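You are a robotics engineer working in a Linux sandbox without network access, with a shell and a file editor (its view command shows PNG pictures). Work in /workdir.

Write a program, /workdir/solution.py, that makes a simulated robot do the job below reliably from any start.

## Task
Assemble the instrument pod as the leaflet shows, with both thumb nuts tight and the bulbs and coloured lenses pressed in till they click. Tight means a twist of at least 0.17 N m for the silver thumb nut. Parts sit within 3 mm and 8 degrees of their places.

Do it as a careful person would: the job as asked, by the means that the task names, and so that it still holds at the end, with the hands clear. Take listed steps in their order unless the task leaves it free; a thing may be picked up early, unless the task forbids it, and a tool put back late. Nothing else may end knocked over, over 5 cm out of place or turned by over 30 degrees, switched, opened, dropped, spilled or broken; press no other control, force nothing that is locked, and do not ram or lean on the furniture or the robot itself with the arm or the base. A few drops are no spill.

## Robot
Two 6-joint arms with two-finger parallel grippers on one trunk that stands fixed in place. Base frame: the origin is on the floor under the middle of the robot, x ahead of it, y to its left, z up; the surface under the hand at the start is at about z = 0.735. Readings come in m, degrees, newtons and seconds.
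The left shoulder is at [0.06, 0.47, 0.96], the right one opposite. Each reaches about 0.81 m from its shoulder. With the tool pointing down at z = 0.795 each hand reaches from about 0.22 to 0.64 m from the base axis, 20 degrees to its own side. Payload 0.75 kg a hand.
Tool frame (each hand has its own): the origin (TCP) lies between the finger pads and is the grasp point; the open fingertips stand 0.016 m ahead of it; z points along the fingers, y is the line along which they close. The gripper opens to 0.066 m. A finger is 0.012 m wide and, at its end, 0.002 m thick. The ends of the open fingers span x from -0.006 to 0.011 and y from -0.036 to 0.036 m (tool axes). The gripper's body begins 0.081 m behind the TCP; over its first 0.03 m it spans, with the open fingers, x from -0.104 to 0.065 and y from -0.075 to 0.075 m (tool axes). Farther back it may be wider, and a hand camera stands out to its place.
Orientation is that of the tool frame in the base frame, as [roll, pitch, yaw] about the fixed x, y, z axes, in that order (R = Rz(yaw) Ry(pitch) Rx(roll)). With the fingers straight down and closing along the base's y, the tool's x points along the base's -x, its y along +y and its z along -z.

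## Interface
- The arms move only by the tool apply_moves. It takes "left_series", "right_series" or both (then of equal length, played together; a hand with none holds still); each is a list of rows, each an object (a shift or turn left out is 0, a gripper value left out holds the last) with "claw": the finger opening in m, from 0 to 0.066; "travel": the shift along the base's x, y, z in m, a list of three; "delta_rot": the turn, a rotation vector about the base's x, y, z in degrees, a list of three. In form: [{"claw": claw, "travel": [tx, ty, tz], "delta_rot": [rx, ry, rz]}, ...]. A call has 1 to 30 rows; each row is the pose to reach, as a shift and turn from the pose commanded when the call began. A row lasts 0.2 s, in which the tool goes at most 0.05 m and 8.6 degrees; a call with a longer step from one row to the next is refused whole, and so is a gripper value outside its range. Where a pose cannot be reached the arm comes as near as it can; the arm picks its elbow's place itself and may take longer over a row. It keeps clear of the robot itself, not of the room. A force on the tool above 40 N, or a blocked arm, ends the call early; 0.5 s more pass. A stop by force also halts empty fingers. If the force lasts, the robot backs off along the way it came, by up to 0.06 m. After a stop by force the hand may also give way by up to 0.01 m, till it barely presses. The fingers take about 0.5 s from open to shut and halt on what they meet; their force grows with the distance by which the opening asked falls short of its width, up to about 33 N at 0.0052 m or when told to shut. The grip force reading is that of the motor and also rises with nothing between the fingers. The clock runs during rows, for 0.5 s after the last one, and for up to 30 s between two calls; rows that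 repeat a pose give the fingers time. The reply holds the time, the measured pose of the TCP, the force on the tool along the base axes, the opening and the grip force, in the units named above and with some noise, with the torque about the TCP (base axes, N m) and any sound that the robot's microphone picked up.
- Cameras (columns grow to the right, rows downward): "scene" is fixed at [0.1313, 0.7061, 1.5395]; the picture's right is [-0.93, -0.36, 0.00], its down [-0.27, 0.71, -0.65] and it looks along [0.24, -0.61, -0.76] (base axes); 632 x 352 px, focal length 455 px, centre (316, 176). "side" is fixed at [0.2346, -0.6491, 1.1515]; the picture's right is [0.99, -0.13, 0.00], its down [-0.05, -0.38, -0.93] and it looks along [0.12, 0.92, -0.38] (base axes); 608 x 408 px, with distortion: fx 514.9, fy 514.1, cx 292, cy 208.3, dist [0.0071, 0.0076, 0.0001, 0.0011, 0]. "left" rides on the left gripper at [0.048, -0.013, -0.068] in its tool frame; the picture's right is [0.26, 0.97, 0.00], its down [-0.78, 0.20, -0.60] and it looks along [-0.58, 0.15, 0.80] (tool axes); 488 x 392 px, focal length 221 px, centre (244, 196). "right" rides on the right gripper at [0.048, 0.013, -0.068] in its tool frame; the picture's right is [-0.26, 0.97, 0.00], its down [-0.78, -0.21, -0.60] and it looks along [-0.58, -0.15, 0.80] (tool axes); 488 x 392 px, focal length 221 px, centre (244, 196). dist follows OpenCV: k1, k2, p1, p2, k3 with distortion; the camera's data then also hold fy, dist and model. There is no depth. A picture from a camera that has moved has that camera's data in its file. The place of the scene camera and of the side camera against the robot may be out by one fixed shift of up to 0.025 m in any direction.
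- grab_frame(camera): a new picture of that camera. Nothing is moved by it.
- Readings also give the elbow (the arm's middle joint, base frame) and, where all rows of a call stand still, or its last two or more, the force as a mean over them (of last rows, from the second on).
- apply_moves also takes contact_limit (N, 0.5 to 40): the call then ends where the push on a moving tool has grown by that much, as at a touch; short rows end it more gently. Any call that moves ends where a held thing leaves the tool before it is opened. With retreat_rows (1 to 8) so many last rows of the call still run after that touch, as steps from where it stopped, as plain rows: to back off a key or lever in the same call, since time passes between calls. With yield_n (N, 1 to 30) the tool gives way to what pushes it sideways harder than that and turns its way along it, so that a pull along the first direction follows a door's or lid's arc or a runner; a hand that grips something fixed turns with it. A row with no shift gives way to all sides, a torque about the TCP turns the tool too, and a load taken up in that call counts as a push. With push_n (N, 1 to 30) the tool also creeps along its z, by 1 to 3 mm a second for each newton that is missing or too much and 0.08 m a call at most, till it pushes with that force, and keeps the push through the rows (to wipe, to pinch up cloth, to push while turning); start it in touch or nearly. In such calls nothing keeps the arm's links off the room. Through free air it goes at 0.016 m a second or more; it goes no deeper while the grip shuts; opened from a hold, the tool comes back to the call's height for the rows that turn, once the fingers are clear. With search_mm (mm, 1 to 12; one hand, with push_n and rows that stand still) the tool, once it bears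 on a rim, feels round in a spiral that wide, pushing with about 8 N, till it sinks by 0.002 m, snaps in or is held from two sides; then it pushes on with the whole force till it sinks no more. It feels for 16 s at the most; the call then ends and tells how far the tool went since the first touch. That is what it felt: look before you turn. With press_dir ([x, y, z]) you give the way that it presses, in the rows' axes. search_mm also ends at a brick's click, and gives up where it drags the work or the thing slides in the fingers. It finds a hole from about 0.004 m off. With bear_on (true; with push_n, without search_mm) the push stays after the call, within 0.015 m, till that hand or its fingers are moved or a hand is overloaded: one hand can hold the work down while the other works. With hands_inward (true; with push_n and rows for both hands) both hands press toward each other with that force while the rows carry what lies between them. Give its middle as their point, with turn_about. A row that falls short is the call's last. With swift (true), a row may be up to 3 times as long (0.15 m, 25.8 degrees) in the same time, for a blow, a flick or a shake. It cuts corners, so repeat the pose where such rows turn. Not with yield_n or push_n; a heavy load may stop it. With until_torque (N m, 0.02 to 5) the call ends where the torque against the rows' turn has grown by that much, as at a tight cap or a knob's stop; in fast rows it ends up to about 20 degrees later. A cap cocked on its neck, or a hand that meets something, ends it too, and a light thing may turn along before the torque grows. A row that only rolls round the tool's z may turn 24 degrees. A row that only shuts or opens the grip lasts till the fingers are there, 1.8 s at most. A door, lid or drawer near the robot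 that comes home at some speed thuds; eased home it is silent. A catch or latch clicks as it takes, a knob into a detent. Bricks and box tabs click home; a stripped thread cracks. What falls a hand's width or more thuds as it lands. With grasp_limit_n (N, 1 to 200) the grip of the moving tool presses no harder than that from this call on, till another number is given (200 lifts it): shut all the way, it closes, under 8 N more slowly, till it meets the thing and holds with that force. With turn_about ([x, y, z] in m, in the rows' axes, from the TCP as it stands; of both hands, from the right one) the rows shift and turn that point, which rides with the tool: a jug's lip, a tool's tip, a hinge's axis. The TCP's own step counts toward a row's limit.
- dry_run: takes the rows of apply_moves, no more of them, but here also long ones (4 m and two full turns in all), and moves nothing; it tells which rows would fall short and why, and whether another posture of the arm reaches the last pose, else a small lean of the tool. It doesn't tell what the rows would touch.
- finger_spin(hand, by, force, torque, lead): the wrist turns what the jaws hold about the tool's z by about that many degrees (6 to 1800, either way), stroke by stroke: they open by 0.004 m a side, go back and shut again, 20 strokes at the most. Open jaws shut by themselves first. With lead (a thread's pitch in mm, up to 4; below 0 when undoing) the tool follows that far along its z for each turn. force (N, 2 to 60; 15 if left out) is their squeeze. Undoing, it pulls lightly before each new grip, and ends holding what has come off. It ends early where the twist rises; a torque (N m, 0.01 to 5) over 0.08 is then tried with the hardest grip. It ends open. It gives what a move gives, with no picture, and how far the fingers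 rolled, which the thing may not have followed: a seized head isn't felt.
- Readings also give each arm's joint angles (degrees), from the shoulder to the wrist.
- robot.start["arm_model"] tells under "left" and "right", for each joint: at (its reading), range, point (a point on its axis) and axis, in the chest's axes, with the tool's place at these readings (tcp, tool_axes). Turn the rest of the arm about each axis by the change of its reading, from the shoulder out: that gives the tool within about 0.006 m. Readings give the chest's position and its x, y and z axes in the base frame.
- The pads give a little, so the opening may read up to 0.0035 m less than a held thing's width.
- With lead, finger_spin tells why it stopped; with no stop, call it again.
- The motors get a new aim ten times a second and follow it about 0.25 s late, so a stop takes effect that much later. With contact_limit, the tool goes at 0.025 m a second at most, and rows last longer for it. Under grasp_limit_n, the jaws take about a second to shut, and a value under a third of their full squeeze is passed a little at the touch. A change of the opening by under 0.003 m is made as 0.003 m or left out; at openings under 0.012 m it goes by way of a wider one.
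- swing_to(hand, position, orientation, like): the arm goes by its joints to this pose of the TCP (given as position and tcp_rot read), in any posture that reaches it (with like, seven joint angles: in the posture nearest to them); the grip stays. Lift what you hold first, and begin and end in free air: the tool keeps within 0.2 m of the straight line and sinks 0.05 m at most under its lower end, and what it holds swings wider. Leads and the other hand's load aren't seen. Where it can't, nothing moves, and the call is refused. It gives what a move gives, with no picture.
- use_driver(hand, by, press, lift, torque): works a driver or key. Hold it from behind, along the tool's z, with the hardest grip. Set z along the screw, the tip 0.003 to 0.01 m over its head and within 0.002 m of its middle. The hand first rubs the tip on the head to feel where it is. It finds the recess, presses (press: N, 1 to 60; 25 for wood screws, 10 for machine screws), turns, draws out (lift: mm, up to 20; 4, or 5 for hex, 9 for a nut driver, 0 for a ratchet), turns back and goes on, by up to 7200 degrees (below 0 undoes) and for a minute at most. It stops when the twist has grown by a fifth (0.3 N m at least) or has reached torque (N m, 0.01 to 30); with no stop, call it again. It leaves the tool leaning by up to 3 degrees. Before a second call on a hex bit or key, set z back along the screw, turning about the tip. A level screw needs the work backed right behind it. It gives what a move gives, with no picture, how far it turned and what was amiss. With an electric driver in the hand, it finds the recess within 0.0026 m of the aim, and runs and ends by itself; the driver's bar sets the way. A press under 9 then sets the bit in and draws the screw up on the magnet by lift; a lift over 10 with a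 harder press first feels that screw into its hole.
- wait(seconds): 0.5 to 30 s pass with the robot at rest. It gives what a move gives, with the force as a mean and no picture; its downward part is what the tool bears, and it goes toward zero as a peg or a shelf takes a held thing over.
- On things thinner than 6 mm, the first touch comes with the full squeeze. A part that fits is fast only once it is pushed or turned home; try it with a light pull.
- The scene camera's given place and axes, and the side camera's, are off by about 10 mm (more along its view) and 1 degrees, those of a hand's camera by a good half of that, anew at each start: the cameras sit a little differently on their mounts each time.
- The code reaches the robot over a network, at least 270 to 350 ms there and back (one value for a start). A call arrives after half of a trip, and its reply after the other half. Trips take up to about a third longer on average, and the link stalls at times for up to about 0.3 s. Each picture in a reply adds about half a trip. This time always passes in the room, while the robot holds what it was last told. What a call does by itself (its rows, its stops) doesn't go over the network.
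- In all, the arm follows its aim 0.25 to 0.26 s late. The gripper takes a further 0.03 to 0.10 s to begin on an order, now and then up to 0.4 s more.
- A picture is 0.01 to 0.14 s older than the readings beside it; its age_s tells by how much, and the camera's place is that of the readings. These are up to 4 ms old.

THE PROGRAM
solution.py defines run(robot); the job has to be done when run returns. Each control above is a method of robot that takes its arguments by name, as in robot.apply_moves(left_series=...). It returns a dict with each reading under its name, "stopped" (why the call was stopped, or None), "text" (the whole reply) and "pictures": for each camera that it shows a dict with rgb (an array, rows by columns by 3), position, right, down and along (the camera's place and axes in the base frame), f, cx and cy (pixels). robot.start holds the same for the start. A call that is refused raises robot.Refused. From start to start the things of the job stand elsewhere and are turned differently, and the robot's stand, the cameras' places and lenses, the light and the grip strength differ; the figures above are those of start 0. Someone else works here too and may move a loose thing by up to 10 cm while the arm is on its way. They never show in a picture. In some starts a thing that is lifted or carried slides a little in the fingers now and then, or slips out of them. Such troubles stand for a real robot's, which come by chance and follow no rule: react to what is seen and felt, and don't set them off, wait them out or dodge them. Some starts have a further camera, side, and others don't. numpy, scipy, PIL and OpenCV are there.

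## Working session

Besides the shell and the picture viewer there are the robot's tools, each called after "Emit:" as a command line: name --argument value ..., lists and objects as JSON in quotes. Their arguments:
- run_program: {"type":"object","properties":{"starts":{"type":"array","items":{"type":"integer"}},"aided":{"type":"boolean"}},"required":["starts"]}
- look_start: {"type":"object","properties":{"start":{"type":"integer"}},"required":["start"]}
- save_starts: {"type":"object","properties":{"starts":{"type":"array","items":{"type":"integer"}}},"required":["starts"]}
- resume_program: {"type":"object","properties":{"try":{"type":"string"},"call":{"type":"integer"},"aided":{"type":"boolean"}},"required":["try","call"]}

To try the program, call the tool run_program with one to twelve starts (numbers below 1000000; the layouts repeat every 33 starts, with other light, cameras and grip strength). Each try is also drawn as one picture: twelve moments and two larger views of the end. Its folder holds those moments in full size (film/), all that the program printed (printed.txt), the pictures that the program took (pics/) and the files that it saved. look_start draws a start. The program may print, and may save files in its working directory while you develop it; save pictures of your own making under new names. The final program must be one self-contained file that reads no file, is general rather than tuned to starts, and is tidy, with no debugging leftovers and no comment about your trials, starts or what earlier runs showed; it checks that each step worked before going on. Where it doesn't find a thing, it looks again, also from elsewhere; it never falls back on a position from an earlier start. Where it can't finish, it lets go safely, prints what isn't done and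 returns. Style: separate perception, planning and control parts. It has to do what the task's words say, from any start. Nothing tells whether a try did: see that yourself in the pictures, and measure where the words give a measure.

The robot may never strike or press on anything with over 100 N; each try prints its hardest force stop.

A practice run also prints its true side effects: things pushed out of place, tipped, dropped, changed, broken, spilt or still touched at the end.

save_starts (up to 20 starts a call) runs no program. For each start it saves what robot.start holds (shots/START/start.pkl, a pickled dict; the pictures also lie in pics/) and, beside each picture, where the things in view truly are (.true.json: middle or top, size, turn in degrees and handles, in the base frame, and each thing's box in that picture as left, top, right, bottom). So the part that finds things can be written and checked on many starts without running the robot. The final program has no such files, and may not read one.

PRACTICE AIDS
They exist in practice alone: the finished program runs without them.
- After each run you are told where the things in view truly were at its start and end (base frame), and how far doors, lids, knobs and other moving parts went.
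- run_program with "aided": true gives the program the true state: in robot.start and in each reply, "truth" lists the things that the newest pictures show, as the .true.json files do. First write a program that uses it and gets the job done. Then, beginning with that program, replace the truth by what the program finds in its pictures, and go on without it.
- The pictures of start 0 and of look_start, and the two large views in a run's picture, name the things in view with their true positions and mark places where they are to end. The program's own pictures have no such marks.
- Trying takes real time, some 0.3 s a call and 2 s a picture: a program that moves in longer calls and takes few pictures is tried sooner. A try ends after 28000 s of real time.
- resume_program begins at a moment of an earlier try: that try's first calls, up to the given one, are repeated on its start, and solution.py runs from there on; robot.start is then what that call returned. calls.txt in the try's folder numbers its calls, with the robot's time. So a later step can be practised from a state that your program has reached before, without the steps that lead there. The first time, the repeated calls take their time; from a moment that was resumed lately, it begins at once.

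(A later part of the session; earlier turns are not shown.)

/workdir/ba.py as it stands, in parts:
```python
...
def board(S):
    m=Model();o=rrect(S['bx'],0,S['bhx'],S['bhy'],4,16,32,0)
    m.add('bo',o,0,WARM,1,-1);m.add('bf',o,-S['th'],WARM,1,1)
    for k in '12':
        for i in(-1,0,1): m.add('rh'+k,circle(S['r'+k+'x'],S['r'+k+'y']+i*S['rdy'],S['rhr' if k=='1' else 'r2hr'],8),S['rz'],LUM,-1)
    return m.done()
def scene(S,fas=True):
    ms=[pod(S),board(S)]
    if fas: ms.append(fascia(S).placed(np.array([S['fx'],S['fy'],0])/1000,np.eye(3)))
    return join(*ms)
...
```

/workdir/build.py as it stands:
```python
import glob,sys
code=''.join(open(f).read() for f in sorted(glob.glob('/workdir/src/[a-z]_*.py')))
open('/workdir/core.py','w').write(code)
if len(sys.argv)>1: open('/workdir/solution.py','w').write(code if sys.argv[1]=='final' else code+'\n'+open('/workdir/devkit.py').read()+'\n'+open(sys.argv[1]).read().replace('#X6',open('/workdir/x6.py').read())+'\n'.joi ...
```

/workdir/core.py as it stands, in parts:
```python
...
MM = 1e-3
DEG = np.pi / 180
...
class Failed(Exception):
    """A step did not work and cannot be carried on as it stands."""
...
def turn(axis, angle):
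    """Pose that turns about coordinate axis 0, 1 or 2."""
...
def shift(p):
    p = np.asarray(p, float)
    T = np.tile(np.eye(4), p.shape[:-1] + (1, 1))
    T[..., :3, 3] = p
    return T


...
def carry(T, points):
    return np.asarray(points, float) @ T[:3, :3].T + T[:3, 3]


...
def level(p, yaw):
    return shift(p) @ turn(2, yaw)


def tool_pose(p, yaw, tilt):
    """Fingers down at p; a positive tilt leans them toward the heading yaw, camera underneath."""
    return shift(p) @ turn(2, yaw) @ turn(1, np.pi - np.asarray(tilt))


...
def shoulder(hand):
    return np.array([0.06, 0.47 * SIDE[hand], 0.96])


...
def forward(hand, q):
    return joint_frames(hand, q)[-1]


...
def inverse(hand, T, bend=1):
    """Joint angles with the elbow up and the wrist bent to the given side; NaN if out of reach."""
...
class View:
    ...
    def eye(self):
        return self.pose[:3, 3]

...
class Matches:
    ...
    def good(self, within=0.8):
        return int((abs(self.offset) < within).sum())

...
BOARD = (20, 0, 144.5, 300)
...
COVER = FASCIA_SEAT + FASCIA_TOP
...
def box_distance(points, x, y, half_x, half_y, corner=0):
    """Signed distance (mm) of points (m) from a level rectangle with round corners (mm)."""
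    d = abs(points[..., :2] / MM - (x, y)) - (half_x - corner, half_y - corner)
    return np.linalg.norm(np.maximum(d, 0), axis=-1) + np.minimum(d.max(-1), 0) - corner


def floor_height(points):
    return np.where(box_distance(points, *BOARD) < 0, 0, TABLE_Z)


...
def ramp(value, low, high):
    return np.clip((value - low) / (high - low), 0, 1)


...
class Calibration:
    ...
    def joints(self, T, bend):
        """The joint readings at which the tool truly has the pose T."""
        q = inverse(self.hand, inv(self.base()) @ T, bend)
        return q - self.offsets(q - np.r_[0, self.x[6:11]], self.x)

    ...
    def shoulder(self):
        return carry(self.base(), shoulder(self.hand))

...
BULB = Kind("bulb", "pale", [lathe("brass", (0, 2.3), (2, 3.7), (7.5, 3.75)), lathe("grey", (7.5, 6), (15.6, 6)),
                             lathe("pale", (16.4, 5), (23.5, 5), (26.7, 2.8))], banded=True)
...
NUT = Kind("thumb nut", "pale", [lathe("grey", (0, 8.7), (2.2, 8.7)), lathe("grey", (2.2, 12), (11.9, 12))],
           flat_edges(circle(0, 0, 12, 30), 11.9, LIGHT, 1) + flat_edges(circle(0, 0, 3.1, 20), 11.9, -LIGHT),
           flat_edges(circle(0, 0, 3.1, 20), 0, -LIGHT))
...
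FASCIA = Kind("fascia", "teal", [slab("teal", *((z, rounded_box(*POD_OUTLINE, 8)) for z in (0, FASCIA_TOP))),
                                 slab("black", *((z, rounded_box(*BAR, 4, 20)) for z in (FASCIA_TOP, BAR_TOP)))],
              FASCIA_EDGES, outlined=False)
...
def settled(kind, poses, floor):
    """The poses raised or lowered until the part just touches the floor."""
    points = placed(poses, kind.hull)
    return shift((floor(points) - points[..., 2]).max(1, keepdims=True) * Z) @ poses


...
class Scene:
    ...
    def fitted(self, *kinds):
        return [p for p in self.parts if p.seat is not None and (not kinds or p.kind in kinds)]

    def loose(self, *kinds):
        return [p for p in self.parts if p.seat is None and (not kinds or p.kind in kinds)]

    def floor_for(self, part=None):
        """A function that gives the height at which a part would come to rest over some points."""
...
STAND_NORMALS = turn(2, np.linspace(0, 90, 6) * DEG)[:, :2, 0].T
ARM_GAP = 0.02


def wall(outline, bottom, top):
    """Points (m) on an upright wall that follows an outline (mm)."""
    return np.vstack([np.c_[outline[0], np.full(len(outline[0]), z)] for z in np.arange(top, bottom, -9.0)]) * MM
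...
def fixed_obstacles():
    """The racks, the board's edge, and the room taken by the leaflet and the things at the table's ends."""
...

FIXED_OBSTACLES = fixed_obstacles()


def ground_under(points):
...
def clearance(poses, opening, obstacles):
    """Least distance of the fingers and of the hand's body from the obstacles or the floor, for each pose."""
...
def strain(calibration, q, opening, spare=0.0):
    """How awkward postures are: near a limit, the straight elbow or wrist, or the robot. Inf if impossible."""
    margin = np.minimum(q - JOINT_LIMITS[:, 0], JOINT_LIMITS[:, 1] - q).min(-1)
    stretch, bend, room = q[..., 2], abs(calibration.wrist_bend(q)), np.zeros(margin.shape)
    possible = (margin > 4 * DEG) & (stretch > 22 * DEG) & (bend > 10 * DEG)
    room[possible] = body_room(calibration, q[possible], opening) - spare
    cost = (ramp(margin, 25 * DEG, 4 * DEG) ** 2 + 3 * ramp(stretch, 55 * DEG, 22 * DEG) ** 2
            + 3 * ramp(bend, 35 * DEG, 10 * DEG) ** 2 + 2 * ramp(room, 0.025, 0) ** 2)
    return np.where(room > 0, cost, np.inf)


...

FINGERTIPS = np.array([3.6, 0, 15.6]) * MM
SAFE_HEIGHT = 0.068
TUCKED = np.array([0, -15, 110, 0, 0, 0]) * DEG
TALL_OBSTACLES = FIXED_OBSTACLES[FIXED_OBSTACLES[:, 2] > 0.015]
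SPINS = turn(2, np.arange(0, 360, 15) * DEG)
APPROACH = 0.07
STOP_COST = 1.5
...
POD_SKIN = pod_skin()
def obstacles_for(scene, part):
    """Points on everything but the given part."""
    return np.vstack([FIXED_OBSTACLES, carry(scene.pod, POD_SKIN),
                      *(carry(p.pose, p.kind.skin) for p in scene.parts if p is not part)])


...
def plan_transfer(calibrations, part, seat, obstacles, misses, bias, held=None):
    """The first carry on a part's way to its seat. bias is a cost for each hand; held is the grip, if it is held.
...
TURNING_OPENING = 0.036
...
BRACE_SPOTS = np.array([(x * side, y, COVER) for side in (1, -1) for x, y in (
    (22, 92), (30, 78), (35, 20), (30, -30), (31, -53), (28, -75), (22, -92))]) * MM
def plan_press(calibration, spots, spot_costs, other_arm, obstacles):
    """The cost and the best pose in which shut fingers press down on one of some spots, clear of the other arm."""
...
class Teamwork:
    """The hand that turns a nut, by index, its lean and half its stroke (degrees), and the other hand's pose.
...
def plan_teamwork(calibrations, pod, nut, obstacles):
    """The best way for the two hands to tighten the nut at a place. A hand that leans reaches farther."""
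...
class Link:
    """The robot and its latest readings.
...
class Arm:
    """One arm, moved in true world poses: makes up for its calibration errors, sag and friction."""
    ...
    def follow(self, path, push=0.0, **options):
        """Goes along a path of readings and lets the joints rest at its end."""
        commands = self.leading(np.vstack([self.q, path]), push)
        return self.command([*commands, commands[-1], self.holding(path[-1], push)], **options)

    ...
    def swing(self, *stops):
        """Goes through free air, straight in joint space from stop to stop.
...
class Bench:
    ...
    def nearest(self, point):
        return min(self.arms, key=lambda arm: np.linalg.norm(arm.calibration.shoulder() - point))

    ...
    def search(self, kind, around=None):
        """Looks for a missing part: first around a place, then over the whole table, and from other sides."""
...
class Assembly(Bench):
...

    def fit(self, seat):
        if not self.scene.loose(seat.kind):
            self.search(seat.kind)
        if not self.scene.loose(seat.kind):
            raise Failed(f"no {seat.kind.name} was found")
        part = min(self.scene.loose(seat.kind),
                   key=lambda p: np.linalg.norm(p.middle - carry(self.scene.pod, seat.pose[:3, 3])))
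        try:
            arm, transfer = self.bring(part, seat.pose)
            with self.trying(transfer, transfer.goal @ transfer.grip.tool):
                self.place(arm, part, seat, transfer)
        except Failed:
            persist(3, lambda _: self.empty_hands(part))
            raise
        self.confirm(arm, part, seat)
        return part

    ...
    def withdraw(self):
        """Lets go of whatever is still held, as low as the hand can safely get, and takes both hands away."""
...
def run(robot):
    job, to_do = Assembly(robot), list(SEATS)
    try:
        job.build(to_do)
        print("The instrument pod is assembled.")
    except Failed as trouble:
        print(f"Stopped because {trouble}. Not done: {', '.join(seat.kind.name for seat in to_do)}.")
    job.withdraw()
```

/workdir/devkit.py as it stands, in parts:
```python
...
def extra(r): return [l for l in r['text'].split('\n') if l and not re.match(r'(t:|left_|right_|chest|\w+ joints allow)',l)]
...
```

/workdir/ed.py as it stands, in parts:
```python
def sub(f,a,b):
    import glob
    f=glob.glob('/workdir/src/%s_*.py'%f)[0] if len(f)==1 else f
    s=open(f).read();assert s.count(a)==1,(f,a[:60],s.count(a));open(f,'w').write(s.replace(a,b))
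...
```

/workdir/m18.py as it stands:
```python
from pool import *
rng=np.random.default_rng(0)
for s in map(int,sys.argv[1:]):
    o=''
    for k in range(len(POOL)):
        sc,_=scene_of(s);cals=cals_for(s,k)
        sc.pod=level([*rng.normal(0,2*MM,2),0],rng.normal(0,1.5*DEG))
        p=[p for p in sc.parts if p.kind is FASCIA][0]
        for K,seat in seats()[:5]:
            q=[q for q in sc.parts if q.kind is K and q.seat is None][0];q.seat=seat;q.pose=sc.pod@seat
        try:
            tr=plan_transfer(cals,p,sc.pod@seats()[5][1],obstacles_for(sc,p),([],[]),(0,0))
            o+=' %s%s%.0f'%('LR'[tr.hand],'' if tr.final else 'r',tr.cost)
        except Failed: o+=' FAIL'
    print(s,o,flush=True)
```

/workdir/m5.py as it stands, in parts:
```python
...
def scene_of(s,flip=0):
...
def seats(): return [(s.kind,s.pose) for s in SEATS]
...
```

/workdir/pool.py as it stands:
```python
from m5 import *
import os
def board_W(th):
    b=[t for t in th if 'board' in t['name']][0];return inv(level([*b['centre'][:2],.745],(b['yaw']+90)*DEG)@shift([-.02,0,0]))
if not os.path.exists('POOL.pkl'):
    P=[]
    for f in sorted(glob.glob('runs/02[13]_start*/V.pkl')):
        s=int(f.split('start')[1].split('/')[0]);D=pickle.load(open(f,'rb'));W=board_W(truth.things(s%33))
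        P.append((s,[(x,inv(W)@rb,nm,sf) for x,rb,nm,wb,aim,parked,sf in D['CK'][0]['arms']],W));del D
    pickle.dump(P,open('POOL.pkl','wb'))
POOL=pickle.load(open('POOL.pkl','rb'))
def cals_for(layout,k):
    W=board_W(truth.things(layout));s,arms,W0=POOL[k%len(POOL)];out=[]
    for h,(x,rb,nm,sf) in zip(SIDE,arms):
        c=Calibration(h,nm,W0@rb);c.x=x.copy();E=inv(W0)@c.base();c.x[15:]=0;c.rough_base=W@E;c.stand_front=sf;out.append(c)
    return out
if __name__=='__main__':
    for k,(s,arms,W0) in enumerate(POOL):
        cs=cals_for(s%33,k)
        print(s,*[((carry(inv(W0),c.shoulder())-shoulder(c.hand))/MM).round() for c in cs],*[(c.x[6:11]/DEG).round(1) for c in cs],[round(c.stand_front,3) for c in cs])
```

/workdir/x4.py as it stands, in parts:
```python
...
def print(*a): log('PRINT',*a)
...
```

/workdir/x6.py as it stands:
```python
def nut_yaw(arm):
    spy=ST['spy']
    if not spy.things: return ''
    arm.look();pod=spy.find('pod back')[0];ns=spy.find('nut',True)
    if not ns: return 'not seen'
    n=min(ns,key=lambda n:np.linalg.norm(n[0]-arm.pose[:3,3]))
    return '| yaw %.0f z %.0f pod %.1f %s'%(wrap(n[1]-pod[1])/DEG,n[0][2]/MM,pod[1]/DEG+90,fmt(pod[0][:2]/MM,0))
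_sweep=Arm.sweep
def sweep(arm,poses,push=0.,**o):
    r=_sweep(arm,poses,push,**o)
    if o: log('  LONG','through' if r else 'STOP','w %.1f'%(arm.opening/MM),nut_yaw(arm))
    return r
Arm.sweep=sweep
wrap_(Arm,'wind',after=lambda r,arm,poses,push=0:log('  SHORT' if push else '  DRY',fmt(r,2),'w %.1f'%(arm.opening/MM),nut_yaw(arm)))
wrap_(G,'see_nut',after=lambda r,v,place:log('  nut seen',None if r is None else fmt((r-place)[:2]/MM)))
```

```bash
cd /workdir && cat ed.py
cat > m21.py <<'E'
from pool import *
def free(sc,p,pose):
    skin=carry(pose,p.kind.skin if p else POD_SKIN)[::3]
    others=np.vstack([FIXED_OBSTACLES[FIXED_OBSTACLES[:,2]>1*MM],*([carry(sc.pod,POD_SKIN)] if p else []),*(carry(q.pose,q.kind.skin) for q in sc.parts if q is not p)])
    if cKDTree(others[:,:2]).query(skin[:,:2])[0].min()<.008: return False
    if p is None or p.kind is FASCIA: return box_distance(skin,*BOARD).max()<0
    return np.ptp(floor_height(skin))<MM and -.16<pose[0,3]<.2 and abs(pose[1,3])<.36
def move(sc,rng,which):
    for _ in range(400):
        p=None if which=='pod' else [q for q in sc.parts if q.kind is FASCIA][0] if which=='fascia' else sc.parts[rng.integers(len(sc.parts))]
        a=rng.uniform(0,2*np.pi);d=rng.uniform(.03,.1)*np.array([np.cos(a),np.sin(a),0]);old=sc.pod if p is None else p.pose
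        pose=shift(old[:3,3]+d)@turn(2,rng.uniform(-15,15)*DEG)@shift(-old[:3,3])@old
        if free(sc,p,pose):
            if p is None: sc.pod=pose
            else: p.pose=settled(p.kind,pose[None],sc.floor_for(p))[0]
            return '%s%s'%(p.kind.name if p else 'pod',(d[:2]/MM).round())
    return 'none'
def sample(i,which):
    rng=np.random.default_rng(i);s=i%33;sc,_=scene_of(s,rng.integers(2));cals=cals_for(s,rng.integers(24));out=[];t0=time.time()
    what=move(sc,rng,which) if which!='none' else ''
    for K,seat in seats():
        sc.pod=sc.pod@level([*rng.normal(0,1.2*MM,2),0],rng.normal(0,.4*DEG))
        for q in sc.fitted(): q.pose=sc.pod@q.seat
        p=[p for p in sc.parts if p.kind is K and p.seat is None][0];o=K.name[:4]+':';worst=0
        for leg in range(5):
            try: tr=plan_transfer(cals,p,sc.pod@seat,obstacles_for(sc,p),([],[]),(0,0))
            except Failed: o+='FAIL%s'%(p.middle/MM).round();worst=99;break
            o+='LR'[tr.hand]+'(%.0f)'%tr.cost;p.pose=tr.goal if tr.final or tr.goal[2,2]>-.1 else level(tr.goal[:3,3]*(1,1,0),np.arctan2(tr.goal[1,2],tr.goal[0,2]))@K.lying;worst=max(worst,tr.cost)
            if tr.final: break
        else: worst=99;o+='LOOP'
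        p.seat=seat;p.pose=sc.pod@seat
        if K is NUT:
            home=np.r_[seat[:2,3],COVER*MM]
            try: plan_teamwork(cals,sc.pod,carry(sc.pod,home),obstacles_for(sc,p))
            except Failed: o+='TEAMFAIL';worst=99
            p.seat=shift(home);sc.pod=sc.pod@level([*rng.normal(0,2*MM,2),0],rng.normal(-3*DEG,2.5*DEG))
        if worst>9: out.append(o)
    print(i,s,what,'%.0fs'%(time.time()-t0),*out,flush=True)
if __name__=='__main__':
    for i in range(int(sys.argv[2]),int(sys.argv[3])): sample(i,sys.argv[1])
E
python3 - <<'E'
from ed import *
sub('f','''    possible = (margin > 4 * DEG) & (stretch''','''    possible = (margin > 1.5 * DEG) & (stretch''')
sub('f','''    cost = (ramp(margin, 25 * DEG, 4 * DEG) ** 2 + 3 * ramp(stretch, 55 * DEG, 22 * DEG) ** 2
            + 3 * ramp(bend, 35 * DEG, 10 * DEG) ** 2 + 2 * ramp(room, 0.025, 0) ** 2)''','''    cost = (ramp(margin, 25 * DEG, 4 * DEG) ** 2 + 2 * (margin < 4 * DEG) + 2 * ramp(margin, 4 * DEG, 1.5 * DEG)
            + 3 * ramp(stretch, 55 * DEG, 22 * DEG) ** 2 + 3 * ramp(bend, 35 * DEG, 10 * DEG) ** 2
            + 2 * ramp(room, 0.025, 0) ** 2)''')
sub('h','''    def fit(self, seat):
        if not self.scene.loose(seat.kind):
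            self.search(seat.kind)
        if not self.scene.loose(seat.kind):
            raise Failed(f"no {seat.kind.name} was found")
        part = min(self.scene.loose(seat.kind),
                   key=lambda p: np.linalg.norm(p.middle - carry(self.scene.pod, seat.pose[:3, 3])))
''','''    def choose(self, seat):
        """The loose part for a seat: one that could roll off the board's edge, or else the nearest."""
        if not self.scene.loose(seat.kind):
            self.search(seat.kind)
        if not self.scene.loose(seat.kind):
            raise Failed(f"no {seat.kind.name} was found")
        place = carry(self.scene.pod, seat.pose[:3, 3])
        return min(self.scene.loose(seat.kind),
                   key=lambda p: (min(abs(box_distance(p.middle, *BOARD)), 4), np.linalg.norm(p.middle - place)))

    def fit(self, seat):
        part = self.choose(seat)
''')
E
python3 build.py; (OMP_NUM_THREADS=1 timeout 560 python3 m21.py none 0 33 > m21a.txt 2>&1 & OMP_NUM_THREADS=1 timeout 560 python3 m21.py pod 33 66 > m21b.txt 2>&1; wait); cat m21a.txt m21b.txt
```

```text
def sub(f,a,b):
    import glob
    f=glob.glob('/workdir/src/%s_*.py'%f)[0] if len(f)==1 else f
    s=open(f).read();assert s.count(a)==1,(f,a[:60],s.count(a));open(f,'w').write(s.replace(a,b))
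def between(f,a,z,b):
    "replaces from a up to (not including) z"
    import glob
    f=glob.glob('/workdir/src/%s_*.py'%f)[0] if len(f)==1 else f
    s=open(f).read();assert s.count(a)==1,(f,a[:60],s.count(a));i=s.index(a);j=s.index(z,i+len(a)) if z else len(s);open(f,'w').write(s[:i]+b+s[j:])
0 0  27s
1 1  19s
2 2  21s
3 3  21s
4 4  4s
5 5  9s
6 6  20s
7 7  21s
8 8  26s
9 9  19s
10 10  14s
11 11  23s
12 12  20s
13 13  23s
14 14  14s
15 15  8s
16 16  8s
17 17  25s
18 18  31s
19 19  18s
20 20  8s
21 21  17s
22 22  13s
23 23  16s
24 24  23s
25 25  26s
26 26  18s
27 27  24s
28 28  20s
29 29  16s
33 0 pod[ 2. 33.] 27s
34 1 pod[15. 51.] 17s
35 2 pod[ 8. 35.] 21s
36 3 pod[20. 61.] 24s
37 4 pod[-18. -30.] 15s
38 5 pod[-46.  36.] 12s
39 6 pod[-38. -10.] 25s
40 7 pod[19. 35.] 21s
41 8 pod[ 6. 41.] 27s
42 9 pod[  9. -38.] 19s
43 10 pod[-5. 59.] 15s
44 11 pod[-3. 58.] 26s
45 12 pod[-10. -32.] 21s
46 13 pod[-22.  42.] 23s
47 14 pod[-11.  36.] 10s
48 15 pod[-39. -31.] 15s
49 16 pod[-31. -15.] 6s
50 17 pod[ 6. 75.] 21s
51 18 pod[ 4. 34.] 25s
52 19 pod[ -5. -40.] 22s
53 20 pod[-29. -31.] 7s
54 21 pod[24. 20.] 13s
55 22 pod[-19.  30.] 11s
56 23 pod[-6. 67.] 21s
57 24 pod[-32.  25.] 19s
58 25 pod[-15. -33.] 33s
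59 26 pod[ 18. -34.] 20s
60 27 pod[ 6. 55.] 23s
```

```bash
cd /workdir && (OMP_NUM_THREADS=1 nohup sh -c 'python3 m21.py none 30 33; python3 m21.py any 100 200' > m21a.txt 2>&1 & OMP_NUM_THREADS=1 nohup sh -c 'python3 m21.py pod 61 100; python3 m21.py fascia 200 266' > m21b.txt 2>&1 &) ; cat > x9.py <<'E'
def run(robot):
    link=Link(robot);arm=Arm(link,'left');other=Arm(link,'right')
    other.swing(inverse('right',tool_pose([.3,-.44,1.05],0,0)))
    for q1 in (60,66,67,68,68.5):
        q=np.array([-40,q1,25,0,30,0])*DEG
        print(q1,forward('left',q)[:3,3])
        try:
            arm.swing(q);print(' swing',arm.q/DEG,extra(link.reply))
            arm.swing(q-np.eye(6)[1]*5*DEG);ok=arm.follow(np.linspace(arm.q,q,5)[1:]);print(' rows',ok,arm.q/DEG,extra(link.reply))
        except Failed as e: print(' failed',e)
E
python3 build.py x9.py; python3 -c "
from core import *
for q1 in (60,68.5): print(forward('left',np.array([-40,q1,25,0,30,0])*DEG)[:3,2:].T)"; sed -n 1,60p src/a_geometry.py
```

```text
[[ 0.69427204 -0.58256342 -0.42261826]
 [ 0.64941811 -0.02458052  1.00017804]]
[[ 0.6387936  -0.53601147 -0.55193699]
 [ 0.64749316 -0.0229653   0.88600762]]
import itertools
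import re
from contextlib import contextmanager
from dataclasses import dataclass
from functools import cached_property

import cv2
import numpy as np
from scipy.ndimage import gaussian_filter1d
from scipy.spatial import ConvexHull, cKDTree
from scipy.spatial.distance import cdist
from scipy.spatial.transform import Rotation

MM = 1e-3
DEG = np.pi / 180
X, Y, Z = np.eye(3)


class Failed(Exception):
    """A step did not work and cannot be carried on as it stands."""


class Refused(Failed):
    """The robot refused a call, and nothing moved."""


# ======================================================================================
# Geometry. A pose is a 4 x 4 matrix; most functions also take stacks of them.
# ======================================================================================

def turn(axis, angle):
    """Pose that turns about coordinate axis 0, 1 or 2."""
    angle = np.asarray(angle, float)
    i, j = (axis + 1) % 3, (axis + 2) % 3
    T = np.tile(np.eye(4), angle.shape + (1, 1))
    T[..., i, i] = T[..., j, j] = np.cos(angle)
    T[..., j, i] = np.sin(angle)
    T[..., i, j] = -np.sin(angle)
    return T


def shift(p):
    p = np.asarray(p, float)
    T = np.tile(np.eye(4), p.shape[:-1] + (1, 1))
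    T[..., :3, 3] = p
    return T


def twist(x, centre=(0, 0, 0)):
    """Pose that turns by the rotation vector x[3:] about a centre and shifts by x[:3]."""
    T = np.eye(4)
    T[:3, :3] = Rotation.from_rotvec(x[3:]).as_matrix()
    T[:3, 3] = x[:3] + np.asarray(centre) - T[:3, :3] @ centre
    return T


def untwist(T, centre=(0, 0, 0)):
    """Inverse of twist."""
    return np.r_[carry(T, centre) - centre, Rotation.from_matrix(T[:3, :3]).as_rotvec()]
```

```bash
cd /workdir && sed -i 's/\[-40,q1/[-56,q1/' x9.py && python3 build.py x9.py
```

```text
(no output)
```

Emit:
run_program --starts '[0]'

```text
start 0: the program ran to its end; ended at 25 s after 16 calls; force stops 0; side effects: none; picture: runs/025_start0/film.png
truly, at the start (base frame, m): black pod back middle [0.393, 0.125, 0.77], turned -91.0 degrees; speedometer middle [0.461, 0.448, 0.757], turned -1.0 degrees; fuel gauge middle [0.459, 0.367, 0.762], turned 37.0 degrees; teal pod fascia middle [0.51, 0.122, 0.759], turned -91.0 degrees; small panel bulb middle [0.281, 0.174, 0.751], turned -34.0 degrees; small panel bulb middle [0.306, 0.325, 0.751], turned -104.0 degrees; small panel bulb middle [0.29, 0.072, 0.751], turned -144.0 degrees; silver thumb nut middle [0.505, -0.04, 0.751], turned 147.0 degrees; silver thumb nut middle [0.525, -0.14, 0.751], turned 96.0 degrees; green warning lens middle [0.287, -0.117, 0.751], turned 159.0 degrees; blue warning lens middle [0.427, -0.079, 0.751], turned 65.0 degrees; red warning lens middle [0.567, -0.011, 0.741], turned -28.0 degrees; pod parts board middle [0.413, 0.124, 0.745], turned -91.0 degrees
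truly, at the end (base frame, m): black pod back middle [0.393, 0.125, 0.77], turned -91.0 degrees; speedometer middle [0.461, 0.448, 0.757], turned -1.0 degrees; fuel gauge middle [0.459, 0.367, 0.762], turned 37.0 degrees; teal pod fascia middle [0.51, 0.122, 0.759], turned -91.0 degrees; small panel bulb middle [0.281, 0.174, 0.751], turned -34.0 degrees; small panel bulb middle [0.306, 0.325, 0.751], turned -104.0 degrees; small panel bulb middle [0.29, 0.072, 0.751], turned -144.0 degrees; silver thumb nut middle [0.505, -0.04, 0.751], turned 147.0 degrees; silver thumb nut middle [0.525, -0.14, 0.751], turned 96.0 degrees; green warning lens middle [0.287, -0.117, 0.751], turned 159.0 degrees; blue warning lens middle [0.427, -0.079, 0.751], turned 65.0 degrees; red warning lens middle [0.567, -0.011, 0.741], turned -28.0 degrees; yellow patch lead middle [0.564, -0.365, 0.737]; yellow plug middle [0.659, -0.329, 0.741], turned -90.0 degrees; yellow plug middle [0.659, -0.401, 0.741], turned -90.0 degrees; pod parts board middle [0.413, 0.124, 0.745], turned -91.0 degrees
60 [ 0.49 -0.17  1.  ]
 swing [-56.24  60.1   25.06   0.12  29.98  -0.32] []
 rows True [-56.03  60.44  25.78   0.35  29.72  -0.52] []
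66 [ 0.49 -0.17  0.92]
 swing [-55.98  65.97  24.89   0.07  29.88  -0.2 ] []
 rows True [-55.96  66.29  23.99  -0.32  30.41   0.3 ] []
67 [ 0.49 -0.17  0.91]
 swing [-56.    67.31  25.31   0.28  29.93  -0.19] []
 rows True [-55.93  67.05  24.07  -0.03  30.81  -0.02] []
68 [ 0.49 -0.17  0.89]
 swing [-55.95  67.86  25.35   0.22  29.68   0.08] []
 rows True [-55.98  68.22  24.58  -0.4   30.34   0.38] []
68.5 [ 0.49 -0.17  0.89]
 swing [-55.95  69.02  24.85  -0.11  30.26   0.08] []
 rows True [-55.74  68.28  24.46  -0.67  30.35   0.94] []
```

```bash
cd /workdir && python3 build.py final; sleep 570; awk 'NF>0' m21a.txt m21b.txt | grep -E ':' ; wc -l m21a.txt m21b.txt
```

```text
71 5 pod[ 9. 32.] 9s thum:R(2)TEAMFAIL
  36 m21a.txt
  33 m21b.txt
  69 total
```

```bash
cd /workdir && sleep 575; wc -l m21a.txt m21b.txt
```

```text
  70 m21a.txt
  67 m21b.txt
 137 total
```

```bash
cd /workdir && sleep 575; grep -E ':' m21a.txt m21b.txt; wc -l m21a.txt m21b.txt
```

```text
m21b.txt:71 5 pod[ 9. 32.] 9s thum:R(2)TEAMFAIL
m21b.txt:200 2 fascia[-16.  32.] 19s fasc:FAIL[101.  32.  14.]
 103 m21a.txt
 101 m21b.txt
 204 total
```

```bash
cd /workdir; pgrep -af m21; grep -E ':' m21a.txt m21b.txt; wc -l m21a.txt m21b.txt; tail -3 m21a.txt m21b.txt; diff solution.py final_024.py
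```

```text
m21b.txt:71 5 pod[ 9. 32.] 9s thum:R(2)TEAMFAIL
m21b.txt:200 2 fascia[-16.  32.] 19s fasc:FAIL[101.  32.  14.]
 103 m21a.txt
 105 m21b.txt
 208 total
1363c1363
<     possible = (margin > 1.5 * DEG) & (stretch > 22 * DEG) & (bend > 10 * DEG)
---
>     possible = (margin > 4 * DEG) & (stretch > 22 * DEG) & (bend > 10 * DEG)
1365,1367c1365,1366
<     cost = (ramp(margin, 25 * DEG, 4 * DEG) ** 2 + 2 * (margin < 4 * DEG) + 2 * ramp(margin, 4 * DEG, 1.5 * DEG)
<             + 3 * ramp(stretch, 55 * DEG, 22 * DEG) ** 2 + 3 * ramp(bend, 35 * DEG, 10 * DEG) ** 2
<             + 2 * ramp(room, 0.025, 0) ** 2)
---
>     cost = (ramp(margin, 25 * DEG, 4 * DEG) ** 2 + 3 * ramp(stretch, 55 * DEG, 22 * DEG) ** 2
>             + 3 * ramp(bend, 35 * DEG, 10 * DEG) ** 2 + 2 * ramp(room, 0.025, 0) ** 2)
2579,2580c2578
<     def choose(self, seat):
<         """The loose part for a seat: one that could roll off the board's edge, or else the nearest."""
---
>     def fit(self, seat):
2585,2590c2583,2584
<         place = carry(self.scene.pod, seat.pose[:3, 3])
<         return min(self.scene.loose(seat.kind),
<                    key=lambda p: (min(abs(box_distance(p.middle, *BOARD)), 4), np.linalg.norm(p.middle - place)))
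< 
<     def fit(self, seat):
<         part = self.choose(seat)
---
>         part = min(self.scene.loose(seat.kind),
>                    key=lambda p: np.linalg.norm(p.middle - carry(self.scene.pod, seat.pose[:3, 3])))tail: option used in invalid context -- 3
```

```bash
cd /workdir && cat > m22.py <<'E'
import m21,core
from m21 import *
_pt=m21.plan_teamwork
def pt(cals,pod,nut,ob):
    try: t=_pt(cals,pod,nut,ob);print('team',t.hand,t.lean,t.half,(carry(t.brace,FINGERTIPS)/MM).round(),tl(t.brace));return t
    except Failed:
        print('nut',(nut/MM).round(),[np.linalg.norm((c.shoulder()-nut)[:2]).round(3) for c in cals])
        spots=carry(pod,BRACE_SPOTS);print([np.linalg.norm((c.shoulder()-spots)[:,:2],axis=1).round(3) for c in cals])
        for hand, lean, half in itertools.product(range(2), (0, 15, 22, 30, 38, 45), (108, 60, 30)):
            team, worker = Teamwork(hand, lean, half), cals[hand]
            poses = team.poses(worker, nut, np.linspace(half, -half, 11));q = worker.joints(poses, 1)
            cost = strain(worker, np.vstack([q, worker.joints(shift(0.03 * Z) @ poses[:1], 1)]), TURNING_OPENING).max()
            if np.isfinite(cost):
                lever = np.linalg.norm(spots - nut, axis=1)
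                far=np.full((1,15,3),9.)
                print(hand,lean,half,'%.1f'%cost,clearance(poses, TURNING_OPENING, ob)[1].min()/MM,plan_press(cals[1-hand],spots,np.where(lever > 0.06,0,np.inf),far,ob)[0])
        raise
m21.plan_teamwork=pt
sample(71,'pod')
E
OMP_NUM_THREADS=1 python3 m22.py
```

```text
team 0 0 108 [-10. -58.  40.] 45.00000000000001
nut [ -1. -62.  37.] [np.float64(0.535), np.float64(0.72)]
[array([0.47, 0.48, 0.5 , 0.52, 0.54, 0.55, 0.55, 0.42, 0.42, 0.44, 0.47, 0.48, 0.5 , 0.52]), array([0.89, 0.89, 0.84, 0.79, 0.77, 0.75, 0.73, 0.87, 0.86, 0.8 , 0.76, 0.74, 0.72, 0.71])]
0 0 108 0.0 69.09999251365662 inf
0 0 60 0.0 69.09999251365662 inf
0 0 30 0.0 69.09999251365662 inf
0 15 108 0.1 48.36367443203926 inf
0 15 60 0.0 48.368096351623535 inf
0 15 30 0.0 48.387184739112854 inf
0 22 108 0.2 36.714665591716766 inf
0 22 60 0.1 36.70761361718178 inf
0 22 30 0.1 36.713238805532455 inf
0 30 108 1.5 22.88080006837845 inf
0 30 60 1.5 22.798266261816025 inf
0 30 30 1.5 23.088179528713226 inf
71 5 pod[ 9. 32.] 9s thum:R(2)TEAMFAIL
```

```bash
cd /workdir && sed -n 60,96p src/a_geometry.py; cat src/b_edges.py src/c_shapes.py; cat lint.py
```

```text
def gap(A, B):
    """Shift and rotation vector that lead from pose A to pose B."""
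    return untwist(B @ inv(A), A[:3, 3])


def blend(A, B, t):
    return twist(gap(A, B) * t, A[:3, 3]) @ A


def inv(T):
    out = np.array(T, float)
    out[..., :3, :3] = np.swapaxes(T[..., :3, :3], -1, -2)
    out[..., :3, 3] = -(out[..., :3, :3] @ T[..., :3, 3:])[..., 0]
    return out


def carry(T, points):
    return np.asarray(points, float) @ T[:3, :3].T + T[:3, 3]


def placed(poses, points):
    """The points as each of many poses carries them."""
    return points @ np.swapaxes(poses[..., :3, :3], -1, -2) + poses[..., None, :3, 3]


def unit(v):
    return v / np.maximum(np.linalg.norm(v, axis=-1, keepdims=True), 1e-12)


def wrap(angle):
    return (angle + np.pi) % (2 * np.pi) - np.pi


def yaw_of(T):
    return np.arctan2(T[1, 0], T[0, 0])


# ======================================================================================
# Perception: cameras and edge measurement
# ======================================================================================

LIGHT = np.array([0.3, 0.5, 0.2])
WARM = np.array([1.0, 0.0, -1.0])
RED = np.array([1.0, -0.5, -0.5])
GREEN = np.array([-0.6, 1.1, -0.5])
BLUE = np.array([-0.5, -0.5, 1.0])


@dataclass
class View:
    """A picture with the pose of its camera and a mask of what the hand hides."""
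    rgb: np.ndarray
    focal: float
    centre: np.ndarray
    pose: np.ndarray
    hidden: np.ndarray = None

    @property
    def eye(self):
        return self.pose[:3, 3]

    def local(self, points):
        return (np.asarray(points) - self.eye) @ self.pose[:3, :3]

    def project(self, points):
        c = self.local(points)
        return self.centre + self.focal * c[..., :2] / np.maximum(c[..., 2:], 1e-3)

    def pixel_points(self):
        """For each pixel, a point that it shows."""
        pixels = np.stack(np.meshgrid(*map(np.arange, self.rgb.shape[1::-1])), -1)
        return carry(self.pose, np.dstack([(pixels - self.centre) / self.focal, np.ones(self.rgb.shape[:2])]))

    def sees(self, points, margin=3):
        uv = self.project(points)
        size = np.array(self.rgb.shape[1::-1])
        inside = np.all((uv > margin) & (uv < size - 1 - margin), -1) & (self.local(points)[..., 2] > 0.01)
        if self.hidden is None:
            return inside
        u, v = np.moveaxis(np.clip(uv, 0, size - 1).astype(int), -1, 0)
        return inside & ~self.hidden[v, u]

    def colours(self, pixels):
        pixels = pixels.astype(np.float32)
        return cv2.remap(self.rgb, pixels[..., 0], pixels[..., 1], cv2.INTER_CUBIC,
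                         borderMode=cv2.BORDER_REPLICATE)


@dataclass
class Edges:
    """Samples along the edges of a thing. Crossing an edge along its normal, the colour mix falls.

    facing is +1 or -1 for samples that count only where the normal points to or away from the camera.
    """
    points: np.ndarray
    tangents: np.ndarray
    normals: np.ndarray
    mix: np.ndarray
    facing: np.ndarray

    def moved(self, T):
        R = T[:3, :3].T
        return Edges(carry(T, self.points), self.tangents @ R, self.normals @ R, self.mix, self.facing)

    def only(self, keep):
        return Edges(*(a[keep] for a in vars(self).values()))

    def __add__(self, other):
        return Edges(*(np.concatenate(p) for p in zip(vars(self).values(), vars(other).values())))


def joined(parts):
    return sum(parts[1:], parts[0])


def flat_edges(outline, z, mix, facing=0):
    """Edges of a level outline (mm) at height z (mm); the colour mix is higher inside it."""
    points, normals = (np.c_[a, np.zeros(len(a))] for a in outline)
    n = len(points)
    return Edges((points + z * Z) * MM, np.cross(Z, normals), normals, np.tile(mix, (n, 1)), np.full(n, facing))


def line_edges(a, b, normal, mix, n):
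    """Edges along a straight line from a to b (mm)."""
    a, b = np.array(a, float), np.array(b, float)
    points = a + (b - a) * (np.arange(n)[:, None] + 0.5) / n
    return Edges(points * MM, *(np.tile(v, (n, 1)) for v in (unit(b - a), normal, mix)), np.zeros(n))


def circle(x, y, radius, n, start=0, end=360):
    a = (start + (np.arange(n) + 0.5) / n * (end - start)) * DEG
    normals = np.c_[np.cos(a), np.sin(a)]
    return (x, y) + radius * normals, normals


def rounded_box(x, y, half_x, half_y, corner, step):
    """Outline of a rectangle with round corners, sampled about every step."""
    pieces = []
    for sign in (1, -1):
        for axis, (across, along) in enumerate(((half_x, half_y), (half_y, half_x))):
            n = max(1, round(2 * (along - corner) / step))
            t = ((np.arange(n) + 0.5) / n * 2 - 1) * (along - corner)
            normal = sign * np.eye(2)[axis]
            pieces.append((across * normal + t[:, None] * np.eye(2)[1 - axis], np.tile(normal, (n, 1))))
    for k, (sx, sy) in enumerate(((1, 1), (-1, 1), (-1, -1), (1, -1))):
        pieces.append(circle(sx * (half_x - corner), sy * (half_y - corner), corner,
                             int(1.6 * corner / step), 90 * k, 90 * k + 90))
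    return np.vstack([p for p, _ in pieces]) + (x, y), np.vstack([n for _, n in pieces])


@dataclass
class Matches:
    """Edge samples matched in a picture: how far off each is (px), and how a shift would change that."""
    index: np.ndarray
    points: np.ndarray
    offset: np.ndarray
    slope: np.ndarray
    weight: np.ndarray
    expected: int

    def rows(self, centre):
        """Change of each sample's place across its edge for a twist about the centre."""
        return np.hstack([self.slope, np.cross(self.points - centre, self.slope)])

    def good(self, within=0.8):
        return int((abs(self.offset) < within).sum())

    def share(self, within=0.8):
        return self.good(within) / max(self.expected, 1)


def match_edges(view, edges, reach, least=2.5):
    """Looks for each edge sample within reach (px) of where it is expected."""
    front = ((view.eye - edges.points) * edges.normals).sum(1)
    index = np.flatnonzero(view.sees(edges.points) & (edges.facing * front >= 0))
    if not len(index):
        return Matches(index, np.zeros((0, 3)), np.zeros(0), np.zeros((0, 3)), np.zeros(0), 0)
    e = edges.only(index)
    uv = view.project(e.points)
    across = unit(view.project(e.points + 1e-4 * e.tangents) - uv)[:, ::-1] * (1, -1)
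    across *= np.sign(((view.project(e.points + 1e-4 * e.normals) - uv) * across).sum(1))[:, None]
    s = np.arange(-reach - 2, reach + 2.01, 0.5)
    profile = (view.colours(uv[:, None] + across[:, None] * s[:, None]) * e.mix[:, None]).sum(2)
    fall = -2 * gaussian_filter1d(profile, 2 * max(0.6, reach / 5), axis=1, order=1)
    peak = (fall >= np.roll(fall, 1, 1)) & (fall > np.roll(fall, -1, 1)) & (abs(s) < reach + 1)
    score = fall * peak * np.exp(-0.5 * (s / (0.8 * reach)) ** 2)
    k, n = np.clip(score.argmax(1), 1, len(s) - 2), np.arange(len(uv))
    before, top, after = fall[n, k - 1], fall[n, k], fall[n, k + 1]
    offset = s[k] + 0.25 * (before - after) / np.minimum(before - 2 * top + after, -1e-6)
    keep = (score[n, k] > 0) & (top > least)
    depth = view.local(e.points)[:, 2:]
    slope = np.c_[across * view.focal, -((uv - view.centre) * across).sum(1)] / depth @ view.pose[:3, :3].T
    return Matches(index[keep], e.points[keep], offset[keep], slope[keep],
                   np.minimum(top[keep] / 10, 1), len(index))


def robust_step(A, offset, weight, scale, prior, pull):
    """Weighted least squares that discounts outliers; prior is an information matrix pulling to pull."""
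    step = np.zeros(A.shape[1])
    for width in (2 * scale, scale, scale):
        w = weight / (1 + ((offset - A @ step) / width) ** 2) / EDGE_NOISE ** 2
        information = A.T @ (A * w[:, None])
        step = np.linalg.solve(information + prior, A.T @ (w * offset) + prior @ pull)
    return step, information


EDGE_NOISE = 0.7


# ======================================================================================
# Perception: shapes (mm). The world frame lies on top of the parts board, under the pod's usual
# place: x runs across the board toward the leaflet, y along it toward the speedometer's ring.
# ======================================================================================

TABLE_Z = -10 * MM
BOARD = (20, 0, 144.5, 300)
RACKS = ((-65, 225, 4.2), (-25, -220, 4.8))
RACK_HALF = (10.8, 56)
RACK_MIX = np.array([-0.4, 1.2, 0])
SOCKETS = ((25, -8), (0, -8), (-25, -8))
STUDS = ((0, 95), (0, -95))
GAUGE_RINGS = ((45, 28.3, 30.7), (-53, 19.3, 21.7))
FASCIA_HOLES = ((45, 26.6), (-53, 17.6))
POD_OUTLINE = (0, 0, 43, 112, 27)
POD_FLOOR = 4
POD_RIM = 17.3
FASCIA_SEAT = 18.6
SOCKET_TOP = 10.4
STUD_TOP = 50
FASCIA_TOP = 18.4
COVER = FASCIA_SEAT + FASCIA_TOP
BAR = (0, -8, 38.8, 10.8)
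BAR_TOP = 28.5
COLLARS = {"green": (25, GREEN), "blue": (0, BLUE), "red": (-25, RED)}

FINGER_HULL = np.array([(x, y, z) for z, y, xs in (
    (16, 0, (-1.3, 8.4)), (16, 1.8, (-1.3, 8.4)), (-24, 3.9, (-15.5, 22.7)), (-24, 19.2, (-10, 17)),
    (-48, 6, (-25, 32)), (-48, 29, (-16, 22)), (-68, 8, (-13, 20)), (-68, 32, (-13, 20))) for x in xs])


def box_corners(x, y, z):
    return np.array(list(itertools.product(x, y, z))) * MM


def faces(corners):
    return np.unique(ConvexHull(corners).equations.round(5), axis=0).astype(np.float32)


def board_edges():
    outline = rounded_box(*BOARD, 4, 14)
    parts = [flat_edges(outline, 0, WARM, -1), flat_edges(outline, TABLE_Z / MM, WARM, 1)]
    for x, y, hole in RACKS:
        parts += [flat_edges(circle(x, y + dy, hole, 10), 10, -LIGHT) for dy in (-45, 0, 45)]
        rack = rounded_box(x, y, *RACK_HALF, 1, 7)
        parts += [flat_edges(rack, 10, -RACK_MIX, -1), flat_edges(rack, 0, -RACK_MIX, 1)]
    return joined(parts)


def pod_edges():
    outline, on_wood = rounded_box(*POD_OUTLINE, 6), np.array([-0.8, -0.4, 0.4])
    parts = [flat_edges(outline, POD_RIM, on_wood, -1), flat_edges(outline, 0, on_wood, 1),
             flat_edges(rounded_box(0, 0, 40, 109, 24, 6), POD_RIM, -LIGHT)]
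    for y, inner, outer in GAUGE_RINGS:
        parts += [flat_edges(circle(0, y, outer, 28, 20, 340), 11.7, LIGHT),
                  flat_edges(circle(0, y, inner, 28, 20, 340), 11.7, -LIGHT)]
    for x, y in SOCKETS:
        parts += [flat_edges(circle(x, y, 7.25, 16), SOCKET_TOP, LIGHT),
                  flat_edges(circle(x, y, 4.7, 10), SOCKET_TOP, -LIGHT, 1)]
    return joined(parts)


def fascia_edges():
    bar = rounded_box(*BAR, 3.4, 6)
    parts = [flat_edges(rounded_box(*POD_OUTLINE, 6), FASCIA_TOP, GREEN, -1),
             flat_edges(rounded_box(*POD_OUTLINE, 6), 1.2, GREEN, 1),
             flat_edges(bar, BAR_TOP, -GREEN, -1), flat_edges(bar, FASCIA_TOP, -GREEN, 1)]
    parts += [flat_edges(circle(0, y, r, 28), FASCIA_TOP, -GREEN) for y, r in FASCIA_HOLES]
    parts += [flat_edges(circle(x, y, 3.4, 8), FASCIA_TOP, -LIGHT) for x, y in STUDS]
    for x, mix in COLLARS.values():
        parts += [flat_edges(circle(x, BAR[1], 9.3, 16), BAR_TOP, mix),
                  flat_edges(circle(x, BAR[1], 6.8, 12), BAR_TOP, -mix)]
    return joined(parts)


def finger_edges(opening):
    """The outlines of both fingertips in the tool frame, as the hand's camera sees them when wide open."""
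    parts = []
    for side in (1, -1):
        for a, b, normal, n in (((8.7, 2.46, 14.4), (16.54, 19.18, -24), X, 20),
                                ((7.5, 0, 15.6), (-0.5, 0, 15.6), Z, 8),
                                ((-1.78, 0.1, 14.4), (-15.51, 3.89, -24), -X, 14)):
            a, b = ((np.array(p) + opening / MM / 2 * Y) * (1, side, 1) for p in (a, b))
            parts.append(line_edges(a, b, normal, -LIGHT, n))
    return joined(parts)


def finger_corners(opening):
    """The corners (m) of each finger in the tool frame."""
    return [(FINGER_HULL * MM + opening / 2 * Y) * (1, side, 1) for side in (1, -1)]


def silhouette(view, solids, grow=0):
    """Mask of convex solids, each given by its corners."""
    mask = np.zeros(view.rgb.shape[:2], np.uint8)
    for corners in solids:
        uv = np.clip(view.project(corners), -2e4, 2e4)
        cv2.fillConvexPoly(mask, cv2.convexHull(np.round(uv).astype(np.int32)), 1)
    return cv2.dilate(mask, np.ones((2 * grow + 1,) * 2, np.uint8)) > 0


BOARD_EDGES = board_edges()
POD_EDGES = pod_edges()
FASCIA_EDGES = fascia_edges()
import ast,builtins,re,symtable,sys
src=open('core.py').read();t=ast.parse(src);top=symtable.symtable(src,'core','exec');names={s.get_name() for s in top.get_symbols() if s.is_assigned() or s.is_imported() or s.is_namespace()}
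def walk(tb):
    for s in tb.get_symbols():
        if s.is_global() and s.is_referenced() and s.get_name() not in names and not hasattr(builtins,s.get_name()): print('undefined',s.get_name(),'in',tb.get_name())
        if tb.get_type()=='function' and s.is_local() and not s.is_referenced() and not s.get_name().startswith(('_','.')) and s.get_name()!='self' and not any(c.lookup(s.get_name()) for c in tb.get_children() if s.get_name() in c.get_identifiers()): print('unused local',s.get_name(),'in',tb.get_name())
    for c in tb.get_children(): walk(c)
walk(top)
defs={n.name for n in ast.walk(t) if isinstance(n,(ast.FunctionDef,ast.ClassDef))}|names
print('unused:',[n for n in defs if len(re.findall(r'\b%s\b'%n,src))<2 and n!='run' and not n.startswith('__')])
attrs={n.attr for n in ast.walk(t) if isinstance(n,ast.Attribute) and isinstance(n.value,ast.Name) and n.value.id in('self','arm','helper','part','kind','team','transfer','grip','seat','nut','sites','rests','start','finish')}
known=defs|{n.attr for n in ast.walk(t) if isinstance(n,ast.Attribute) and isinstance(n.ctx,ast.Store)}|{n.id for n in ast.walk(t) if isinstance(n,ast.Name) and isinstance(n.ctx,ast.Store)}
print('odd attrs:',attrs-known)
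print('long:',[(i+1,len(l)) for i,l in enumerate(src.split('\n')) if len(l)>120][:60],len(src.split('\n')))
```

```bash
cd /workdir && grep -n "\.share(" core.py; python3 - <<'E'
from ed import *
sub('a','import itertools\n','''"""Assembles the instrument pod: bulbs, gauges, fascia, thumb nuts and coloured lenses, in the leaflet's order.

Perception fits the edges of the board, the pod and the parts to the hand cameras' pictures, which also calibrates
each arm. Planning chooses the hand, the grip and any stops on the board. Control moves the soft joints to true
poses. The job itself, at the end of the file, checks each step and tries it again if it did not work.
"""
import itertools
''')
sub('b','''    return step, information


EDGE_NOISE = 0.7
''','''    return step, information
''')
sub('b','''BLUE = np.array([-0.5, -0.5, 1.0])
''','''BLUE = np.array([-0.5, -0.5, 1.0])
EDGE_NOISE = 0.7
''')
sub('b','''    def good(self, within=0.8):
        return int((abs(self.offset) < within).sum())

    def share(self, within=0.8):
        return self.good(within) / max(self.expected, 1)
''','''    def good(self):
        """How many samples lie on an edge in the picture."""
        return int((abs(self.offset) < 0.8).sum())
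''')
sub('f','''FINGERTIPS = np.array([3.6, 0, 15.6]) * MM
SAFE_HEIGHT = 0.068
TUCKED = np.array([0, -15, 110, 0, 0, 0]) * DEG
TALL_OBSTACLES = FIXED_OBSTACLES[FIXED_OBSTACLES[:, 2] > 0.015]
SPINS = turn(2, np.arange(0, 360, 15) * DEG)
''','''SPINS = turn(2, np.arange(0, 360, 15) * DEG)
''')
sub('f','''ARM_GAP = 0.02
''','''ARM_GAP = 0.02
FINGERTIPS = np.array([3.6, 0, 15.6]) * MM
SAFE_HEIGHT = 0.068
TUCKED = np.array([0, -15, 110, 0, 0, 0]) * DEG
''')
sub('f','''FIXED_OBSTACLES = fixed_obstacles()
''','''FIXED_OBSTACLES = fixed_obstacles()
TALL_OBSTACLES = FIXED_OBSTACLES[FIXED_OBSTACLES[:, 2] > 0.015]
''')
sub('h','''to_do)}.")
    job.withdraw()''','''to_do)}.")
    finally:
        job.withdraw()''')
E
grep -n "\.good(" src/*.py; python3 build.py final && python3 lint.py && tail -c 420 solution.py && python3 -c "import solution" && OMP_NUM_THREADS=1 python3 m21.py none 25 26 && python3 - <<'E'
from pool import *
for s in range(33):
    sc,_=scene_of(s);B=sc.loose(BULB)
    d=[round(float(abs(box_distance(p.middle,*BOARD))),1) for p in B+sc.loose(NUT)]
    if min(d)<4: print(s,d)
E
```

```text
src/d_calibration.py:118:        return Fit(pose, information, found[0].good(), found[0].expected)
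src/d_calibration.py:160:    return Fit(view.pose, own, fixed.good() + loose.good(), fixed.expected + loose.expected), pod
unused local hole in board_edges
unused local opening in finger_corners
unused local bare in wood_colour
unused local edges_for in fit_shape
unused local reach in lambda
unused local step in probes
unused local ring in best_views
unused local total in tint_share
unused local count in tint_share
unused local floor in find_parts
unused local kinds in fitted
unused local kinds in loose
unused local inside_pod in take_stock
unused local known in take_stock
unused local ring in stands_at
unused local outline in wall
unused local tools in stand_room
unused local front in stand_room
unused local calibration in postures
unused local poses in postures
unused local opening in postures
unused local spare in postures
unused local bend in postures
unused local middle in with_crossings
unused local point in fitting_grips
unused local bite in fitting_grips
unused local width in fitting_grips
unused local pitches in fitting_grips
unused local kind in makeshifts_along
unused local bites in makeshifts_along
unused local spots in resting_places
unused local last in command
unused local q in push
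unused local yaw in search
unused local tilt in search
unused local arm in inspect
unused local distance in inspect
unused: []
odd attrs: set()
long: [] 2680
  except Failed as trouble:
                print(f"The {arm.hand} hand was not taken away: {trouble}")


def run(robot):
    job, to_do = Assembly(robot), list(SEATS)
    try:
        job.build(to_do)
        print("The instrument pod is assembled.")
    except Failed as trouble:
        print(f"Stopped because {trouble}. Not done: {', '.join(seat.kind.name for seat in to_do)}.")
    finally:
        job.withdraw()
25 25  22s
9 [2.5, 30.5, 9.0, 120.0, 32.5]
13 [3.5, 26.0, 9.5, 16.5, 27.0]
22 [16.0, 35.5, 23.5, 72.5, 1.5]
25 [42.6, 0.2, 55.6, 60.0, 11.0]
27 [24.8, 1.8, 26.0, 49.5, 2.9]
30 [26.5, 10.5, 2.5, 126.5, 23.0]
31 [44.5, 15.7, 1.5, 143.5, 2.0]
32 [22.0, 1.5, 20.5, 102.5, 61.5]
```

```bash
cd /workdir && rm -rf src_026 && cp -r src src_026 && cp solution.py final_026.py
```

```text
(no output)
```

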